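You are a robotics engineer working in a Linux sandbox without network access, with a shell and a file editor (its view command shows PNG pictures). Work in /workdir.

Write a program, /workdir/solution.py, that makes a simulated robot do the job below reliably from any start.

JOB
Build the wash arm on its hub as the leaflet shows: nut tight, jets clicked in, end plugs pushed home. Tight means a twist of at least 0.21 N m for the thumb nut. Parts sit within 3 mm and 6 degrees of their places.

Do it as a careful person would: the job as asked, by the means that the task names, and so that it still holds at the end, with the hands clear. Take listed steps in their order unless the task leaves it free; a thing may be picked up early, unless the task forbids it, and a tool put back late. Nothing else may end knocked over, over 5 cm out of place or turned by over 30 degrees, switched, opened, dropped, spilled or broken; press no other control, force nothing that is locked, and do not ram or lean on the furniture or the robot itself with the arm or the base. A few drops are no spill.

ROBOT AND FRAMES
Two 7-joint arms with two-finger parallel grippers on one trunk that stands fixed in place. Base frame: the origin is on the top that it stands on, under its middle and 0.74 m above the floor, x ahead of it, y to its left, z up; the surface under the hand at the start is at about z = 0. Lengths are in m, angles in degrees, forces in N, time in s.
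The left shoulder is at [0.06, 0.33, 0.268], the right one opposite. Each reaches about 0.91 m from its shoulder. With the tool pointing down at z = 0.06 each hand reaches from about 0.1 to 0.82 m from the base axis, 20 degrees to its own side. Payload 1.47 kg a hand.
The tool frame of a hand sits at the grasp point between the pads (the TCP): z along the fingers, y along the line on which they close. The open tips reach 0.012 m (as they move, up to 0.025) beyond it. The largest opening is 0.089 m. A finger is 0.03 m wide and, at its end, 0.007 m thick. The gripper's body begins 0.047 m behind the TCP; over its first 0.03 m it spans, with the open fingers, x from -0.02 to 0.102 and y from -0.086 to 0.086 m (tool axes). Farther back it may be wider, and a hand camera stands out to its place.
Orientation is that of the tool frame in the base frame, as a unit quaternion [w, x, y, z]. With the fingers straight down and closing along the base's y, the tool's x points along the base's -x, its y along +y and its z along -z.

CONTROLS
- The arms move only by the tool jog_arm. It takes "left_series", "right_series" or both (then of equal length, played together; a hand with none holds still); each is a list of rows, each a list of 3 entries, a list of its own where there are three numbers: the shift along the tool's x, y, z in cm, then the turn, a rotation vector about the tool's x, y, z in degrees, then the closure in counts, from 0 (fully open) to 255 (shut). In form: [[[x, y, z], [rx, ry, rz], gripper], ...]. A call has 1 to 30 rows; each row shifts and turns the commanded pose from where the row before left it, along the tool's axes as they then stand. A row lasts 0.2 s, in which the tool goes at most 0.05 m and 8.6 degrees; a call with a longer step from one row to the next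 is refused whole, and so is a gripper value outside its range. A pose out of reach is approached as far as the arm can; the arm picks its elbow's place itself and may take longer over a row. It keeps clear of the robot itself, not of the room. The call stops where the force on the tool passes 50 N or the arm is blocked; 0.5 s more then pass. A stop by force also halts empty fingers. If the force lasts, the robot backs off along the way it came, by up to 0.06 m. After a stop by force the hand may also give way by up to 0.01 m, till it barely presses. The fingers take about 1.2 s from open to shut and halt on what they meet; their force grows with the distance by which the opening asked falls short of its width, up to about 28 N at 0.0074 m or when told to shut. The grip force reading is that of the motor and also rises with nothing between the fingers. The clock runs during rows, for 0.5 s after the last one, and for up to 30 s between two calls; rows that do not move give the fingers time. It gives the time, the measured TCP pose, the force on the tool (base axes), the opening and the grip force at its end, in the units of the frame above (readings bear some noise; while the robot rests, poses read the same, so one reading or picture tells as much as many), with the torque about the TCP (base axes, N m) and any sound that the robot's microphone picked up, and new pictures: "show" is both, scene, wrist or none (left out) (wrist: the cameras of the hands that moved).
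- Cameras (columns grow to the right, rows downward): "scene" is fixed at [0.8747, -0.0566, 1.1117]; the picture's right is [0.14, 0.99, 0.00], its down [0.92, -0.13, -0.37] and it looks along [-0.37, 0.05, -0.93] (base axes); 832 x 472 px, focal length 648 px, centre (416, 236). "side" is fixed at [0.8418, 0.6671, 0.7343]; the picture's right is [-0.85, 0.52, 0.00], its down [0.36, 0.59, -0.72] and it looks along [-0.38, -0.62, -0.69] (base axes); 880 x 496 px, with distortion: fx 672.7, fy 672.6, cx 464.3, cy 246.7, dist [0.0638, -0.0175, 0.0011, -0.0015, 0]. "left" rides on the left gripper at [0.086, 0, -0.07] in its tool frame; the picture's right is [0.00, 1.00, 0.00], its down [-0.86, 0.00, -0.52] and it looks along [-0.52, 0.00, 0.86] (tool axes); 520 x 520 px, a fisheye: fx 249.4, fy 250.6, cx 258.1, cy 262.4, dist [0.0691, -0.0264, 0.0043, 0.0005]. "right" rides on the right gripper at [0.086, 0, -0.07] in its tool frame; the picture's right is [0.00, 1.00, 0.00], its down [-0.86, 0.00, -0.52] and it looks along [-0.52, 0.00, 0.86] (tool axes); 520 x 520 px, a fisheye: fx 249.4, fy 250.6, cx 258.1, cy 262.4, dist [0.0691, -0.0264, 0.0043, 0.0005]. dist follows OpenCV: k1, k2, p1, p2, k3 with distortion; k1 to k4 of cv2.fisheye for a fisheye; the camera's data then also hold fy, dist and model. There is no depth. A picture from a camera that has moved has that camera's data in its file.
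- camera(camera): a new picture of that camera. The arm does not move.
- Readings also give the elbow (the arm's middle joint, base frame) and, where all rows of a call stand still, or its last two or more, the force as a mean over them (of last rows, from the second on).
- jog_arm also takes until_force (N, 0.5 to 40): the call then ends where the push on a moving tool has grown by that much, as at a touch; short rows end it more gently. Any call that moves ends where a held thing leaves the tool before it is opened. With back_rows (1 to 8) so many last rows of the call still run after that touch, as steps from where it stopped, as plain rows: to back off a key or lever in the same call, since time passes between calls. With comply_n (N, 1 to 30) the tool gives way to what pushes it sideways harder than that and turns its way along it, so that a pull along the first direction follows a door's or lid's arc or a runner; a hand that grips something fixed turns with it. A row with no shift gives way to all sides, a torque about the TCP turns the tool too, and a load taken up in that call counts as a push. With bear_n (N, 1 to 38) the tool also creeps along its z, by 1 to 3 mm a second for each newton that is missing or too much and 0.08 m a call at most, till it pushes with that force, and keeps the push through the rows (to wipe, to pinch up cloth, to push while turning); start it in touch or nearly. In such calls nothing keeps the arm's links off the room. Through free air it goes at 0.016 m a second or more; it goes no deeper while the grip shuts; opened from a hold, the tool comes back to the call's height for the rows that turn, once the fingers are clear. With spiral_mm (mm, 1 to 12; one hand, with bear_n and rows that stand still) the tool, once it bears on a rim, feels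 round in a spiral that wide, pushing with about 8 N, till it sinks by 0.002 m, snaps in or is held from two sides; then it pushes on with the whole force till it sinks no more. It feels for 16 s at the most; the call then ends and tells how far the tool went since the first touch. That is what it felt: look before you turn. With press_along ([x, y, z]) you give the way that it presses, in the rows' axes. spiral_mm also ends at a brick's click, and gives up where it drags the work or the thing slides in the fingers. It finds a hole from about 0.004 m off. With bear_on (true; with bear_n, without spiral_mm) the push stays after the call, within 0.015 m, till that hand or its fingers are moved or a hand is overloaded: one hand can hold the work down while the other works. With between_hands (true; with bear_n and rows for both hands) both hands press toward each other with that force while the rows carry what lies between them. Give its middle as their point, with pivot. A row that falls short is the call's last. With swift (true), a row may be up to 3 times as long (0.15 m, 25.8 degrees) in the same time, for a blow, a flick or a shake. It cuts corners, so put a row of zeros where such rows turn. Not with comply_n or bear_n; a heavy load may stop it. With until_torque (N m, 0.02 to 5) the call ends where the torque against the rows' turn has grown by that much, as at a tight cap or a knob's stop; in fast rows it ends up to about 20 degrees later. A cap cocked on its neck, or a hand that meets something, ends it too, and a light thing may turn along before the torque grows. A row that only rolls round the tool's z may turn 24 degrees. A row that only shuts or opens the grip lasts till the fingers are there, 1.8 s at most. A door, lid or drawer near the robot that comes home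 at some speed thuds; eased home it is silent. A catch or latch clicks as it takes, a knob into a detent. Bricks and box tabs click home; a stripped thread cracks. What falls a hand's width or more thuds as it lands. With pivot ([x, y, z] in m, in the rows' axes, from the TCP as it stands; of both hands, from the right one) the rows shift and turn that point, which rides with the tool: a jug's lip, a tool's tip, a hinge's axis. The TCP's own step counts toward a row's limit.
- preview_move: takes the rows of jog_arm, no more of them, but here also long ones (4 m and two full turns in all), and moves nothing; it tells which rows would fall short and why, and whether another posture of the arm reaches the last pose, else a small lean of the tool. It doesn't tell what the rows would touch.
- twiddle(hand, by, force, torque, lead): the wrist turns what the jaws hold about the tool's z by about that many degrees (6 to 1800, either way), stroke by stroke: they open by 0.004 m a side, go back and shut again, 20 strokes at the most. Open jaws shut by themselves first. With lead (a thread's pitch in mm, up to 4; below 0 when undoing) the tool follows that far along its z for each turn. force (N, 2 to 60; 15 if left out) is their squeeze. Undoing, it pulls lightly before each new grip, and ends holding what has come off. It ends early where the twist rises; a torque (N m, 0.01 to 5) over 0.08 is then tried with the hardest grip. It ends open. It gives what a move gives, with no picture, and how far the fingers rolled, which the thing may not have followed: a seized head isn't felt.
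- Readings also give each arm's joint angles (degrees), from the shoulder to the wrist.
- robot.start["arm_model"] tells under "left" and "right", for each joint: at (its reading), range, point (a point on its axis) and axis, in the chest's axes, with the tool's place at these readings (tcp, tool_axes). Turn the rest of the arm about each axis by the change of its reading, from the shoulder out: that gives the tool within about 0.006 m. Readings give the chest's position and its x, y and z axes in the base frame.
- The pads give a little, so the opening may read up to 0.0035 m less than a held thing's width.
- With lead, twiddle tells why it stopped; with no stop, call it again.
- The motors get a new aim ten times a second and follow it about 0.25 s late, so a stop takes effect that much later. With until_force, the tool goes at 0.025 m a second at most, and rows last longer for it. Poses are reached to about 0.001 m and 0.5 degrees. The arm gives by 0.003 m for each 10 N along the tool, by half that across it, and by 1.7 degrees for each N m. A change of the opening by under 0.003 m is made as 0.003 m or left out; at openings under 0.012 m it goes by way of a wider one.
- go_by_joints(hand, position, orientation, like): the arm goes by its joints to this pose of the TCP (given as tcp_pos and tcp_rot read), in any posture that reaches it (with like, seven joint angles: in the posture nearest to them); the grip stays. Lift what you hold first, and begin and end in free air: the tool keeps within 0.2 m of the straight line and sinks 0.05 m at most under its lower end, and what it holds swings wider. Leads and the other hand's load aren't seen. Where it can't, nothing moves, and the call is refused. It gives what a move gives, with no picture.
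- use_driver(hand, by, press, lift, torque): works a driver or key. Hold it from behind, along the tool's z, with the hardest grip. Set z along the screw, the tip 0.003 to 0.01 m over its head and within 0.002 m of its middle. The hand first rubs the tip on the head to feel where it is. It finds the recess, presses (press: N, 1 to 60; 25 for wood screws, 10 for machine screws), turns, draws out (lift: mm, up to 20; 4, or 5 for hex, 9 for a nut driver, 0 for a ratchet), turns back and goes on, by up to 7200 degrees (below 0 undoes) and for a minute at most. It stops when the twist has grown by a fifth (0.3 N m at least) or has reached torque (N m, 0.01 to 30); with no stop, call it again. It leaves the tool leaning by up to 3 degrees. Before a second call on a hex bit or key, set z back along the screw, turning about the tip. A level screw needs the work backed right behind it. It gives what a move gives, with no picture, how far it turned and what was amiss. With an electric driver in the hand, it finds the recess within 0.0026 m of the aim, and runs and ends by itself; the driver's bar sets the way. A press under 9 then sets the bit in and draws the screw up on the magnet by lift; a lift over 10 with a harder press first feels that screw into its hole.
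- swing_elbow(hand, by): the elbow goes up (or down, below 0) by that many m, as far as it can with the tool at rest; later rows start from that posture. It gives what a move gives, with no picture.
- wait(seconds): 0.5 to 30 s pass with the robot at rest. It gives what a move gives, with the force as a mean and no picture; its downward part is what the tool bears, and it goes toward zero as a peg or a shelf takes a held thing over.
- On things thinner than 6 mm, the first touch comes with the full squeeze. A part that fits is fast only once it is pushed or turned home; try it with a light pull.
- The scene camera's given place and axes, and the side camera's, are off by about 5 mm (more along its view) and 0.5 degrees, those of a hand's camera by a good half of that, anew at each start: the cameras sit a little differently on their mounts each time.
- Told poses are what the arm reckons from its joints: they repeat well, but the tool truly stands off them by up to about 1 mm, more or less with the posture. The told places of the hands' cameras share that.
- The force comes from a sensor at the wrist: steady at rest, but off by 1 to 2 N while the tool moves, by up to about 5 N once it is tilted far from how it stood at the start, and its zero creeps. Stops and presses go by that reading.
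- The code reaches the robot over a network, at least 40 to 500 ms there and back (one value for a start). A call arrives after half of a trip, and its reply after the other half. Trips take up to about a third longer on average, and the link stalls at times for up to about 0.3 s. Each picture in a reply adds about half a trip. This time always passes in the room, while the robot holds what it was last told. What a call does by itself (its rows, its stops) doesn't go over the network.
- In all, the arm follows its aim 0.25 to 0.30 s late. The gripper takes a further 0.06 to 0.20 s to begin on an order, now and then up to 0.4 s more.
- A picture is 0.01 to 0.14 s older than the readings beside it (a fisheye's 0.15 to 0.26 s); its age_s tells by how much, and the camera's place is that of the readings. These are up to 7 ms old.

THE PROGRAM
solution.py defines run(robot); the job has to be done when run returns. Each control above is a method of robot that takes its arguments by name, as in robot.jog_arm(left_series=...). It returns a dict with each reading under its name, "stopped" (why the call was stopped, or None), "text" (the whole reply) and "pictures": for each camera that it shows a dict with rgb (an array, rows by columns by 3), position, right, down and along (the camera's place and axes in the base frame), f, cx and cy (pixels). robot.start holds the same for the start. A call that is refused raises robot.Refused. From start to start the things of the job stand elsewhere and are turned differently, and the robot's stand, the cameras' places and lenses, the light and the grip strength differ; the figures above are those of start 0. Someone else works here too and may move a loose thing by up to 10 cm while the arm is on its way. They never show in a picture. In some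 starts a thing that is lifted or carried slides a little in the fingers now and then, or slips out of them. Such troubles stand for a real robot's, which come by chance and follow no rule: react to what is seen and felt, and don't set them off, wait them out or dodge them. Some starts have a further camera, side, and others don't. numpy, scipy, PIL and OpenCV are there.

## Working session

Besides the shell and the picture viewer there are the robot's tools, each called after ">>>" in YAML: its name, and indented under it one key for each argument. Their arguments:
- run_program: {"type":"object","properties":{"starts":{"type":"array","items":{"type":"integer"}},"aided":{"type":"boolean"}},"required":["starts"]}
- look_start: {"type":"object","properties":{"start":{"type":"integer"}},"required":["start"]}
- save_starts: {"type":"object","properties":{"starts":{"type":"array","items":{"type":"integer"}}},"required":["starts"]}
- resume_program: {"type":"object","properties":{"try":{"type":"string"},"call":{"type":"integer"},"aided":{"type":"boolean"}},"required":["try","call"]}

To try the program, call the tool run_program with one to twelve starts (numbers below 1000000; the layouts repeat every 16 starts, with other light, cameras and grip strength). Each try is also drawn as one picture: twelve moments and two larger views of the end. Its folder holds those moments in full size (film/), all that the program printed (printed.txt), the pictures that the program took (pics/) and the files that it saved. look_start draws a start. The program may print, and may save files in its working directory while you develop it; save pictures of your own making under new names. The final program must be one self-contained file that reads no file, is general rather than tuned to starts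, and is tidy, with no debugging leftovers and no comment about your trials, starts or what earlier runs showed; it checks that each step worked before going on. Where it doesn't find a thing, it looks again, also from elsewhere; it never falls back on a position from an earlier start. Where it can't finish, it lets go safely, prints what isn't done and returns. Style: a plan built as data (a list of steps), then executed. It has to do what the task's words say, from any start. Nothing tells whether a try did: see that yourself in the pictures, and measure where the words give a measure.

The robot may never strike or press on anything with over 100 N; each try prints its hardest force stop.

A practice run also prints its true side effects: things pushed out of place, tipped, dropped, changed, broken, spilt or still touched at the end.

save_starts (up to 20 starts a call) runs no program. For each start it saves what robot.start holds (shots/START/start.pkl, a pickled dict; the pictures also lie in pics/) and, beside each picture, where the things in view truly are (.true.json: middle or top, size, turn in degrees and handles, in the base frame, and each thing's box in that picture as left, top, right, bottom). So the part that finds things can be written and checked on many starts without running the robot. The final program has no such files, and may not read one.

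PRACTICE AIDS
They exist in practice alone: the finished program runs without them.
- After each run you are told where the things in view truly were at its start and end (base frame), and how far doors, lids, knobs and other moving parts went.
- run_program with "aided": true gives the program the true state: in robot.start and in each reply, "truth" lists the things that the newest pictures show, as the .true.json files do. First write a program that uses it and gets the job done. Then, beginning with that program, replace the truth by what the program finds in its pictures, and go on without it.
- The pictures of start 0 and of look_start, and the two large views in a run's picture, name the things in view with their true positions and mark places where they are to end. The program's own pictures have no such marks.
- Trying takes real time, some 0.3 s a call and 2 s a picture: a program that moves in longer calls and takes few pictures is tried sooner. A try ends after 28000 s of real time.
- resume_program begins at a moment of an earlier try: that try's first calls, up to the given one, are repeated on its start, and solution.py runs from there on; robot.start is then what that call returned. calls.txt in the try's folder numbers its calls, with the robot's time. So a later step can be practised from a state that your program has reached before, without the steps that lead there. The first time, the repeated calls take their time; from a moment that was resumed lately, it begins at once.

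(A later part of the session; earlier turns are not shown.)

```bash
cd /workdir && cat src/60_hand.py
```

```text
# ---------------------------------------------------------------- moving a hand

STIFFNESS = 2200.0
FIRMEST_PUSH = 41.0


class Setback(Exception):
    """Something did not go as planned; looking again and trying anew may mend it."""


class Lost(Setback):
    """One of the large things is not where it was believed to be."""


class Refusal(Setback):
    """The robot would not make a move."""


class Hand:
    """One arm with its gripper and camera. Both hands share the newest readings.

    aim: the commanded pose; load: the part held, in the tool frame; route: the route that it is on.
    """

    def __init__(self, robot, readings, side):
        self.robot, self.readings, self.side = robot, readings, side
        self.linkage = Linkage(robot.start, side)
        self.mount = NOMINAL_MOUNT
        self.closure = 0
        self.picture = self.load = self.route = self.taking_route = None
        self.aim = self.pose

    @property
    def pose(self):
        quaternion = np.roll(self.readings[self.side + "_tcp_rot"], -1)
        return frame(Rotation.from_quat(quaternion).as_matrix(), self.readings[self.side + "_tcp_pos"])

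    @property
    def posture(self):
        return np.radians(self.readings[self.side + "_joint angles"])

    @property
    def force(self):
        return np.array(self.readings[self.side + "_force"])

    @property
    def opening(self):
        return self.readings[self.side + "_grip_width"]

    def call(self, control, end=None, may_stop=False, **arguments):
        try:
            reply = getattr(self.robot, control)(**arguments)
        except self.robot.Refused as refusal:
            raise Refusal(str(refusal)) from refusal
        self.readings.update(reply)
        self.aim = self.pose if reply["stopped"] or end is None else end
        if self.load and self.opening < 5 * MM:
            kind, self.load = self.load.kind, None
            raise Setback(f"the {kind} slipped out of the fingers")
        if reply["stopped"] and not may_stop:
            raise Setback(reply["stopped"])
        return reply

    def series(self, poses):
        """The argument of jog_arm that leads this hand through the poses."""
        steps = [inverse(start) @ end for start, end in zip([self.aim] + poses, poses)]
        turns = [Rotation.from_matrix(step[:3, :3]).as_rotvec(degrees=True) for step in steps]
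        return {self.side + "_series": [[(100 * origin(step)).tolist(), rotation.tolist(), self.closure]
                                        for step, rotation in zip(steps, turns)]}

    def jog(self, poses, **options):
        if len(poses) > 30:
            self.jog(poses[:-30])
        return self.call("jog_arm", poses[-1], **self.series(poses[-30:]), **options)

    def move(self, target, step=0.025, **options):
        return self.jog(between(self.aim, target, step, 8), **options)

    def trim(self):
        """In free air, brings the record of the commanded pose to within the arm's play of the true one."""
        play = np.repeat([0.55 * MM, 0.005], 3)
        self.aim = nudged(self.pose, np.clip(twist_between(self.pose, self.aim), -play, play))

    def snapped(self, places):
        """The nearest places that the tool can take: it moves by whole millimetres."""
        return origin(self.pose) + np.round((places - origin(self.pose)) / MM) * MM

    def feel(self, target, force):
        """Moves gently toward the target until a push of that force, and gives how far it stays short."""
        self.move(target, max(4 * MM, apart(self.aim, target)[0] / 28), until_force=force, may_stop=True)
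        return apart(self.pose, target)[0]

    def steady_force(self):
        self.jog([self.aim] * 2)
        return self.force

    def open_to(self, opening):
        self.load = None
        closure = int(np.clip(round(255 * (1 - opening / FULL_OPENING)), 0, 255))
        if closure != self.closure:
            self.closure = closure
            self.jog([self.aim])

    def go_by_joints(self, posture, halvings=3):
        """Goes to a posture; a move that is refused is tried again in halves."""
        pose = self.linkage.forward(posture[None])[0][0]
        try:
            self.call("go_by_joints", pose, hand=self.side, position=origin(pose).tolist(), like=np.degrees(posture).tolist(),
                      orientation=np.roll(Rotation.from_matrix(pose[:3, :3]).as_quat(), 1).tolist())
        except Refusal:
            if not halvings:
                raise
            for waypoint in ((self.posture + posture) / 2, posture):
                self.go_by_joints(waypoint, halvings - 1)

    def look(self, target):
        """Moves to the target and gives the view from there, without the gripper and its load."""
        self.picture = self.jog(between(self.aim, target, 0.025, 8) + [target] * 2, show="wrist")["pictures"][self.side]
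        self.trim()
        view = View(self.picture)
        axes = Rotation.from_matrix(view.pose[:3, :3] @ NOMINAL_MOUNT[:3, :3].T).as_matrix()
        tool = frame(axes, origin(self.pose))
        view.pose = tool @ self.mount
        view.mask(hull for thing in gripper(tool, self.opening)[:1] + carried(tool, self.load) for hull in thing.hulls())
        return view


def carried(tool, load):
    return [load.at(tool @ load.pose)] if load else []


def step_together(hands, targets):
    """Moves one hand or both by one short step."""
    series = {name: rows for hand, target in zip(hands, targets) for name, rows in hand.series([target]).items()}
    reply = hands[0].call("jog_arm", may_stop=True, **series)
    for hand, target in zip(hands, targets):
        hand.aim = hand.pose if reply["stopped"] else target
    return reply


def press(hands, directions, unloaded, stroke):
    """Raises the hands' pushes evenly until a snap or the firmest push, and eases off again.

    The hands give way sideways. unloaded holds their force readings in free air, and stroke is the
    most that they may travel between them. Gives whether what they push came home, and their travel.
    """
    directions, starts = np.array(directions), np.array([origin(hand.pose) for hand in hands])
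    snapped, firm, travel = False, 0, 0.0
    for _ in range(60):
        forces = np.array([hand.force for hand in hands]) - unloaded
        pushes = -np.sum(forces * directions, axis=1)
        firm += pushes.mean() > FIRMEST_PUSH - 2
        if snapped or firm == 2 or travel > stroke:
            break
        errors = min(pushes.min() + 6, FIRMEST_PUSH) * directions + forces
        steps = unit(errors) * np.minimum(length(errors) / STIFFNESS, 3.5 * MM)[:, None]
        snapped = "snap" in step_together(hands, [moved(hand.aim, step) for hand, step in zip(hands, steps)])["text"]
        before, travel = travel, np.sum(([origin(hand.pose) for hand in hands] - starts) * directions)
        firm *= travel - before < 0.7 * MM
    step_together(hands, [hand.pose for hand in hands])
    return snapped or firm == 2, travel
```

```bash
cd /workdir && cat src/40_finding.py
```

```text
# ---------------------------------------------------------------- finding things

VIVID = ("spacer", "board", "rest") + JETS
FIXED = 1e-5
LEVEL_SLACK = [5 * MM, 5 * MM, FIXED, FIXED, FIXED, 0.05]
RESTING_SLACK = [3 * MM, 3 * MM, 0.2 * MM, FIXED, FIXED, 0.2]
FREE_SLACK = [3 * MM, 3 * MM, 0.6 * MM, 0.2, 0.2, 0.2]
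SHIFT_SLACK = [3 * MM, 3 * MM, 0.2 * MM, FIXED, FIXED, FIXED]
WIDE_REACHES = (12, 8, 5, 3, 2, 1.5)
FAINT_COLLAR = 0.3  # What the faint edges of its collar take from the score of an upturned nut.


class Chart:
    """What a view shows round a point, laid out on the level plane through that point."""

    def __init__(self, view, kind, centre, half_size, cell):
        self.view, self.eye, self.cell = view, view.eye, cell
        count = int(half_size / cell)
        self.corner = centre - count * cell * (X + Y)
        rows, columns = np.indices((2 * count + 1,) * 2)[..., None] * cell
        pixels = view.project(self.corner + columns * X + rows * Y)
        self.usable = sample(view.usable, pixels)
        tones = sample(view.tones(kind), pixels)
        tones[..., :3] += 1.5 * (tones[..., :3] - tones[..., :3].mean(-1, keepdims=True))
        down, right = np.gradient(tones, axis=(0, 1))
        moments = np.dstack([(right ** 2 - down ** 2).sum(-1), 2 * (right * down).sum(-1)])
        direction = cv2.GaussianBlur(moments / (length(moments)[..., None] + (0.022 if kind in SMALL_PARTS else 0.008) ** 2), (0, 0), 0.8)
        likeness = sample(view.likeness(kind), pixels) - 0.5
        self.layers = (np.dstack([direction, likeness]) * self.usable[..., None]).astype(np.float32)

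    def cells(self, points):
        rays = points - self.eye
        on_plane = self.eye + rays * (self.corner[2] - self.eye[2]) / rays[..., 2:]
        return (on_plane - self.corner)[..., :2] / self.cell

    def template(self, thing):
        """Weights for the layers that favour the thing's edges and colour, and their first cell."""
        hulls = [self.cells(hull) for hull in thing.hulls()]
        first = np.floor(np.vstack(hulls).min(0)) - 5
        body = np.zeros(np.ceil(np.vstack(hulls).max(0) + 6 - first).astype(int)[::-1], np.float32)
        for hull in hulls:
            cv2.fillConvexPoly(body, cv2.convexHull(np.round(16 * (hull - first)).astype(np.int32)), 1, shift=4)
        halo = cv2.dilate(body, np.ones((7, 7))) - body
        body = cv2.blur(body, (3, 3)) ** 2 * body
        points, tangents = thing.edges(self.eye)
        cells = self.cells(points)
        right, down = unit(self.cells(points + 0.1 * MM * tangents) - cells).T
        direction = np.zeros(body.shape + (2,))
        np.add.at(direction, tuple(np.round(cells - first).astype(int).T[::-1]),
                  np.c_[down ** 2 - right ** 2, -2 * right * down] / len(cells))
        colour = (body / body.sum() - halo / halo.sum()) * (1.2 if thing.kind in VIVID else 0.4)
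        return np.dstack([direction / 2, colour]).astype(np.float32), first

    def match(self, thing, offsets):
        """How well the thing suits the picture when it is shifted by each of the offsets."""
        weights, first = self.template(thing)
        rows, columns = weights.shape[:2]
        padded = cv2.copyMakeBorder(self.layers, rows // 2, rows // 2, columns // 2, columns // 2, cv2.BORDER_CONSTANT)
        scores = cv2.matchTemplate(padded, weights, cv2.TM_CCORR)
        places = first + (columns // 2, rows // 2) + self.cells(thing.place + offsets) - self.cells(thing.place)
        return sample(scores, places[None])[0]


def grid(half_size, step):
    line = np.arange(-int(half_size / step), int(half_size / step) + 1) * step
    return np.array([(x, y, 0) for x in line for y in line])


def ground(points, supports, inset=0.0):
    """The height of the table, or of what lies flat on it, under each point."""
    height = np.zeros(np.shape(points)[:-1])
    for support in supports:
        within = support.distance(points * (1, 1, 0) + (support.place[2] + 5 * MM) * Z) < -inset
        height = np.maximum(height, within * TOPS[support.kind])
    return height


def settled(thing, offsets, supports):
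    """The level offsets, each with the rise or fall that brings the thing to rest there."""
    if thing.kind not in SMALL_PARTS:
        return offsets
    points = np.vstack([hull[::1 + len(hull) // 16] for hull in thing.hulls()]) + offsets[:, None]
    floor = ground(points, supports, inset=2.5 * MM)
    rise = (floor - points[..., 2]).max(1)
    if thing.shape is JET and tilt(thing.pose) < 1:
        rise -= JET_STEM * (floor.min(1) == TOPS["board"])
    return offsets + rise[:, None] * Z


def fit(thing, views, slack, blockers=(), reaches=(4, 3, 2, 1.5), focus=None):
    """The thing moved, within slack, until its edges lie on those in the views, above all near the focus."""
    start, images = thing.pose, [view.tones(thing.kind) for view in views]
    for reach in reaches:
        slopes, offsets, weights, shares = [], [], [], []
        for view, image in zip(views, images):
            points, tangents = thing.edges(view.eye)
            shown = view.sees(points)
            for blocker in blockers:
                shown &= ~blocker.hides(points + 2 * MM * unit(view.eye - points), view.eye)
            if shown.sum() < 5:
                continue
            points, tangents = points[shown], tangents[shown]
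            pixels, normals, share = view.normals(points, tangents)
            if focus is not None:
                share = share / (1 + (length(points - focus) / 0.04) ** 2)
            offset, clearness = seek_edges(image, pixels, normals, reach)
            pull = np.stack([((view.project(points + 1e-5 * axis) - pixels) * normals).sum(-1) / 1e-5 for axis in (X, Y, Z)], -1)
            slopes.append(np.c_[pull, np.cross(points - thing.place, pull)])
            offsets.append(offset)
            weights.append(clearness * share)
            shares.append(share)
        if not slopes:
            return Thing(thing.kind, start, 0.0, thing.shape)
        slopes, offsets, weights, shares = map(np.concatenate, (slopes, offsets, weights, shares))
        twist = solve_twist(slopes, offsets, weights, twist_between(start, thing.pose), slack, reach / 1.5)
        thing = thing.at(nudged(thing.pose, twist))
    thing.score = weights @ np.exp(-(offsets - slopes @ twist) ** 2) / shares.sum()
    return thing


def attitudes(kind):
    """The ways in which a thing of this kind may be turned where it lies."""
    def round_about(first, step, period=360):
        return [turn(Z, yaw) @ first for yaw in np.arange(0, period, step)]

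    if kind == "plug":
        return ([pose for angle in (60, 90, 120) for pose in round_about(turn(Y, angle), 15)]
                + round_about(turn(X, 90), 15) + round_about(turn(Y, 180), 15, 180))
    if kind in SMALL_PARTS:
        tilts = {"ring": (15, 35, 60, 85), "spacer": (15, 35, 60, 85), "nut": (18, 42, 65, 90, 120, 150)}.get(kind, (65, 90))
        upright = [np.eye(4)] if kind in ("ring", "spacer") else [np.eye(4), turn(Y, 180)]
        return upright + [pose for angle in tilts for pose in round_about(turn(Y, angle), 20 if 40 < angle < 140 else 36)]
    if kind == "leaflet":
        return round_about(turn(Z, -45) @ turn(Y, 60), 3, 90)
    return [np.eye(4)] if kind == "hub" else round_about(turn(Z, -90), 3, 180)


def charts_of(thing, spread, views):
    """Charts for those of the views that show the square round a thing from above."""
    kind, near, radius = thing.kind, thing.place, thing.shape.radius
    views = [view for view in views if view.sees(near + grid(spread, spread)).any() and unit(view.eye - near)[2] > 0.4]
    pixel = min((length(view.eye - near) / view.focal[0] for view in views), default=0)
    cell = max(0.7 * MM if kind in SMALL_PARTS else radius / 60, 0.9 * pixel)
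    return [Chart(view, kind, near, spread + 1.3 * radius + 0.01, cell) for view in views]


def rated(guess, charts, slack, blockers=()):
    """The guess fitted to the charts' views, with a score for its edges and its colour."""
    found = fit(guess, [chart.view for chart in charts], slack, blockers)
    found.score += sum(chart.match(found, np.zeros((1, 3)))[0] / len(charts) for chart in charts)
    return found


def search(kind, near, spread, views, supports=(), shape=None):
    """The best match for a thing of this kind within a square round a point."""
    sought = Thing(kind, flat(near), shape=shape)
    charts = charts_of(sought, spread, views)
    if not charts:
        return sought
    offsets = grid(spread, 1.5 * charts[0].cell)
    guesses = []
    for attitude in attitudes(kind):
        guess = sought.at(frame(attitude, near))
        shifts = settled(guess, offsets, supports)
        scores = np.mean([chart.match(guess, shifts) for chart in charts], axis=0)
        guesses.append(Thing(kind, moved(guess.pose, shifts[scores.argmax()]), scores.max(), shape))
    guesses.sort(key=lambda guess: -guess.score)
    if kind not in SMALL_PARTS:
        return rated(guesses[0], charts, LEVEL_SLACK)
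    fits = [rated(guess, charts, FREE_SLACK, supports) for guess in guesses[:5]]
    fits += [rated(guess, charts, RESTING_SLACK, supports) for guess in list(filter(lies_square, guesses))[:3]]
    for found in fits:
        afloat = abs(settled(found, np.zeros((1, 3)), supports)[0, 2])
        found.score -= 0.15 * ramp(afloat, 1.5 * MM, 5 * MM) + 0.1 * (not lies_square(found) or tilt(found.pose) > 170)
        found.score += FAINT_COLLAR * (kind == "nut" and tilt(found.pose) > 170)
    return best(fits)


def lies_square(thing):
    return abs(wrap(tilt(thing.pose), 90)) < 0.1


def best(things):
    return max(things, key=lambda thing: thing.score)


def spots(kind, centre, half_size, views, count, taken):
    """The likeliest places for a small part in a square of the table, where no other thing is."""
    offsets = grid(half_size, 4 * MM)
    side = round(len(offsets) ** 0.5)
    heat, seen = 0, 0.7
    for view in views:
        chart = Chart(view, kind, centre, half_size + 0.03, 2 * MM)
        below = Thing(kind, flat(level(view.eye) + centre * Z))
        scores = chart.match(below, offsets + centre - below.place).reshape(side, side)
        weight = view.sees(centre + offsets) * unit(view.eye - centre - offsets)[:, 2] ** 2
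        heat, seen = heat + weight * cv2.dilate(scores, np.ones((3, 3))).ravel(), seen + weight
    heat = heat / seen
    for thing in taken:
        heat[thing.distance(centre + offsets + 6 * MM * Z) < 8 * MM] = -np.inf
    places = []
    for _ in range(count):
        places.append(centre + offsets[heat.argmax()])
        heat[length(centre + offsets - places[-1]) < 1.2 * SHAPES[kind].radius] = -np.inf
    return places


def find_parts(counts, centre, half_size, views, known, margin=0.0):
    """The small parts in a square of the table, beside what is known: as many as counted, if they show."""
    supports = [thing for thing in known if thing.kind in TOPS]
    parts = []
    for kind in filter(counts.get, SMALL_PARTS):
        taken = [thing for thing in known + parts if thing.kind not in ("board", "rest")]
        candidates = []
        for spot in spots(kind, level(centre) + 16 * MM * Z, half_size, views, counts[kind] + (2 if kind in VIVID else 8), taken):
            steepest = sorted((view for view in views if view.sees(spot)), key=lambda view: -unit(view.eye - spot)[2])
            candidates.append(search(kind, spot, 0.012, steepest[:3], supports))
            if len(distinct([found for found in candidates if is_sure(found, 0.25)], taken)) == counts[kind]:
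                break
        parts += distinct([found for found in candidates if is_sure(found, margin)], taken)[:counts[kind]]
    return parts


def distinct(candidates, taken):
    """The candidates, the best first, without those that overlap a better one or a thing already taken."""
    kept = []
    for found in sorted(candidates, key=lambda found: -found.score):
        if clearance([found], taken + kept) > -3 * MM and all(length(found.place - other.place) > 8 * MM for other in taken + kept):
            kept.append(found)
    return kept


LEAST_SCORE = {"ring": 1.1, "spacer": 1.25, "nut": 0.85, "plug": 0.8, "red jet": 1.35, "blue jet": 1.35,
               "hub": 0.6, "rotor": 0.6, "arm": 0.8, "board": 1.3, "rest": 1.3, "tray": 1.0, "leaflet": 0.55}


def is_sure(thing, margin=0.0):
    return thing.score > LEAST_SCORE[thing.kind] + margin
```

```bash
cd /workdir && cat dev/data.py dev/t_plan.py
```

```text
import glob,os,pickle,sys,time,json
for _f in sorted(glob.glob('/workdir/src/[0-9]*.py')): exec(compile(open(_f).read(),_f,'exec'))
np.set_printoptions(precision=2,suppress=True,linewidth=170)
def rundir(s): return glob.glob(f'/workdir/runs/00[89]_start{s}')[0]
def raw(s,n): return pickle.load(open(f'{rundir(s)}/shot_{n}.pkl','rb'))
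def names(s,pre): return sorted(f.split('shot_')[1][:-4] for f in glob.glob(f'{rundir(s)}/shot_{pre}*.pkl'))
def start(s): return pickle.load(open(f'/workdir/shots/{s}/start.pkl','rb'))
def toolpose(d):
    R=np.array([d['right'],d['down'],d['along']]).T@NOMINAL_MOUNT[:3,:3].T
    return frame(Rotation.from_matrix(R).as_matrix(),d['read'][d['cam']+'_tcp_pos'])
_m={}
def mount(s,h):
    if (s,h) not in _m: _m[s,h]=calibrate_mount([raw(s,n) for n in names(s,'hub'+h[0])])[0]
    return _m[s,h]
def view(s,n):
    d=raw(s,n)
    if d['cam'] in('scene','side'): v=View(d)
    else:
        T=toolpose(d); v=View(d,T@mount(s,d['cam'])); v.mask(gripper(T,d['read'][d['cam']+'_grip_width'])[0].hulls())
    v.truth=d['truth']; v.name=n; return v
KIND={'wash arm hub':'hub','wash arm':'arm','bearing ring':'ring','brass spacer':'spacer','thumb nut':'nut','red jet':'red jet','blue jet':'blue jet','end plug':'plug','green drying board':'board','yellow drying board':'rest','white serving board':'tray','wash arm leaflet':'leaflet'}
def crop(v,things,size=240,pad=1.5,centre=None,label=''):
    t=things[0]; c=v.project(t.place if centre is None else centre); r=max(12,pad*t.shape.radius/length(t.place-v.eye)*v.focal[0]); k=size/(2*r)
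    M=np.array([[k,0,size/2-k*c[0]],[0,k,size/2-k*c[1]]])
    im=np.ascontiguousarray((cv2.warpAffine(v.image*(0.6+0.4*v.usable[...,None]),M,(size,size),flags=cv2.INTER_CUBIC).clip(0,1)**0.8*255).astype(np.uint8)[...,::-1])
    for t in things:
        P,_=t.shape.edges(apply(inverse(t.pose),v.eye))
        for u in v.project(apply(t.pose,P))@M[:,:2].T+M[:,2]:
            if 0<=u[0]<size-1 and 0<=u[1]<size-1: im[int(u[1]+.5),int(u[0]+.5)]=(255,255,0)
    cv2.putText(im,label,(2,11),0,0.38,(0,255,255),1); return im
def sheet(ims,cols,f='/workdir/tmp/a.png'):
    ims=list(ims)
    while len(ims)%cols: ims.append(np.zeros_like(ims[0]))
    cv2.imwrite(f,np.vstack([np.hstack(ims[i:i+cols]) for i in range(0,len(ims),cols)]))
def truths(v,kinds=None):
    out=[]
    for t in (v.truth if hasattr(v,'truth') else v):
        k=KIND.get(t['name'])
        if not k or (kinds and k not in kinds): continue
        c=np.array(t['centre'],float)
        if k in('hub','board','rest','tray'): c[2]=0
        th=Thing(k,flat(c,t['yaw']-(90 if k in('board','tray') else 0))); th.pose=flat(c,t['yaw']-90)@shift(.021)@turn(Y,60) if k=='leaflet' else th.pose; th.tilt=t['tilt']; th.yaw=t['yaw']; th.raw=t; out.append(th)
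    return out
def alltruth(s):
    f=f'/workdir/tmp/truth{s%16}.pkl'
    if not os.path.exists(f):
        L=[]
        for p in sorted(glob.glob(f'/workdir/shots/{s%16}/pics/*.true.json'),key=lambda p:'scene' not in p):
            tr=json.load(open(p)); tr=[x for x in tr.values() if isinstance(x,list)][0]
            have={t['name'] for t in L}; L+=[t for t in tr if t['name'] not in have]
        for n in names(s%16,''):
            have={t['name'] for t in L}; L+=[t for t in raw(s%16,n)['truth'] if t['name'] not in have]
        pickle.dump(L,open(f,'wb'))
    return pickle.load(open(f,'rb'))
_lk={}
def looks(run):
    if run not in _lk:
        d=pickle.load(open(f'/workdir/runs/{run}/looks.pkl','rb')); sums={}
        for f in glob.glob(f'/workdir/runs/{run}/pics/*.png'):
            if 'left' in f or 'right' in f: sums[int(cv2.imread(f).sum())]=f
        for l in d['looks']: l['file']=sums.get(l['sum'])
        _lk[run]={l['call']:l for l in d['looks']}
    return _lk[run]
def lpic(l): return dict(l['pic'],rgb=cv2.imread(l['file'])[...,::-1].copy())
def lview(run,call,mask=True):
    l=looks(run)[call]; v=View(lpic(l),l['pose']); v.truth=l['truth']; v.l=l; v.load=l['load'] and Thing(*l['load'])
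    if mask: v.mask(h for t in gripper(l['tool'],l['opening'])[:1]+carried(l['tool'],v.load) for h in t.hulls())
    return v
class R: pass
def lbench(run,call):
    r=R(); r.start=start(int(run.split('start')[1])%16); b=Bench(r); s=looks(run)[call]['state']
    b.hub=s['hub'] and Thing(*s['hub']); b.things=[Thing(*t) for t in s['things']]; b.short={x:s['short'][x.name] for x in SEATS if x.name in s['short']}
    for h,m in zip(b.hands,s['mounts']): h.mount=m
    return b
def bare(t):
    s=copy(t.shape); s.edges=lambda e:(np.zeros((0,3)),0); return Thing(t.kind,t.pose,shape=s)
def whole(v,things=(),label=''):
    im=np.ascontiguousarray(((v.image*(0.65+0.35*v.usable[...,None])).clip(0,1)**0.8*255).astype(np.uint8)[...,::-1])
    for t in things:
        for u in v.project(t.edges(v.eye)[0]):
            if 0<=u[0]<im.shape[1]-1 and 0<=u[1]<im.shape[0]-1: im[int(u[1]+.5),int(u[0]+.5)]=(255,255,0)
    cv2.putText(im,label,(2,11),0,0.38,(0,255,255),1); return im
exec(open('/workdir/dev/data.py').read())
class R: pass
def world(s):
    f=f'/workdir/tmp/world{s}.pkl'
    r=R(); r.start=start(s); b=Bench(r)
    if not os.path.exists(f):
        T=truths(alltruth(s),['board','hub','rest','tray','leaflet','arm'])
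        if not any(t.kind=='leaflet' for t in T): T+=truths([dict(name='wash arm leaflet',centre=[.097,-.661,.133],yaw=77,tilt=0)])
        bd=[t for t in T if t.kind=='board'][0]; V=[view(s,n) for n in('sv0','sv1')]
        T+=find_parts(Counter(x.kind for x in SEATS),bd.place,.26,V,T)
        pickle.dump([(t.kind,t.pose,t.score) for t in T],open(f,'wb'))
    T=[Thing(*t) for t in pickle.load(open(f,'rb'))]
    b.hub=[t.at(flat(t.place)) for t in T if t.kind=='hub'][0]; b.things=[t for t in T if t.kind!='hub']
    for h in b.hands: put(h,PARKED)
    return b
def put(h,q): h.readings[h.side+'_joint angles']=np.degrees(q)
def D(r): return '-' if not r else f'{r.hand.side[0]}{r.cost:.1f}'
def travel(b,r):
    o=b.other(r.hand); put(o,PARKED); r.hand.readings[r.hand.side+'_grip_width']=r.opening
    try: n=len(plan_joint_path(b,r.hand,r.posture))
    except Setback: n='X'
    put(r.hand,r.posture); return f'{D(r)}/{n}'
def swing(b,feas):
    works=lru_cache(None)(lambda d: bool(feas(b.swung(d))))
    for m,d in product((10,0),sorted(range(-170,171,10),key=abs)[1:]):
        if all(works(d+e) for e in(0,-m,m)) and plan_swing(b,d):
            b.hub=b.swung(d).hub; print(f'SW{d}{"" if m else "!"}',end=' '); return True
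if __name__=='__main__':
  for s in eval(sys.argv[1]):
    b=world(s); t0=time.time(); print(s,dict(b.missing()) or '',end=' ')
    for seat in SEATS:
        parts=sorted(b.known(seat.kind),key=lambda p:-tilt(tidied(p))); print('|',seat.kind[:3],end=' ')
        t1=time.time()
        for _ in range(5):
            if not parts: break
            handy=[p for p in parts if lies_handily(b,p)]
            r,p=next(((r,p) for p in handy for r in [plan_fetch(b,p,seat)] if r),(None,None))
            if r:
                print(f't{tilt(tidied(p)):.0f}',travel(b,r),end=' '); b.things.remove(p); r.hand.load=p.at(inverse(r.tool)@tidied(p))
                r2=plan_seating(b,r.hand,r.hand.load,seat); print(travel(b,r2),end=' ',flush=True)
                if seat is ARM: place_hub(b,carried(r2.tool,r.hand.load)[0]); print(f'yaw{heading(b.hub.pose[:3,0]):.0f}',end=' ')
                r.hand.load=None; break
            if handy and ARM in b.short and swing(b,lambda w:plan_fetch(w,handy[0],seat)): continue
            p=parts[0]; r=plan_regrip(b,p); print(f'REGRIP(t{tilt(tidied(p)):.0f})',end='')
            if r: load=p.at(inverse(r.tool)@tidied(p)); r2=plan_laying(b,r.hand,load,p)
            else:
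                print('rough',end=''); r=plan_transfer(b,p,rough_grips(b,p),lambda h,l:plan_setting_aside(b,h,l,p.place))
                if not r: print(' FAIL',end=' '); b.things.remove(p); break
                load=p.at(inverse(r.tool)@tidied(p)); r2=plan_setting_aside(b,r.hand,load,p.place); print(f' w{r.width/MM:.0f} x{load.pose[0,3]/MM:.0f}',end='')
            p.pose=r2.tool@load.pose; p.pose=flat(p.place) if p.kind in('ring','spacer') else pointed(p.pose,unit(level(p.pose[:3,2]))) if p.kind=='plug' and tilt(p.pose)<150 else p.pose; p.pose=moved(p.pose,settled(p,np.zeros((1,3)),[])[0]); print(' ',end='')
        b.short[seat]=0.
        if time.time()-t1>25: print(f'<{time.time()-t1:.0f}s>',end=' ')
    if not plan_both_pushes(b): swing(b,plan_both_pushes)
    print('| push',D(plan_both_pushes(b)),f'{time.time()-t0:.0f}s',flush=True)
```

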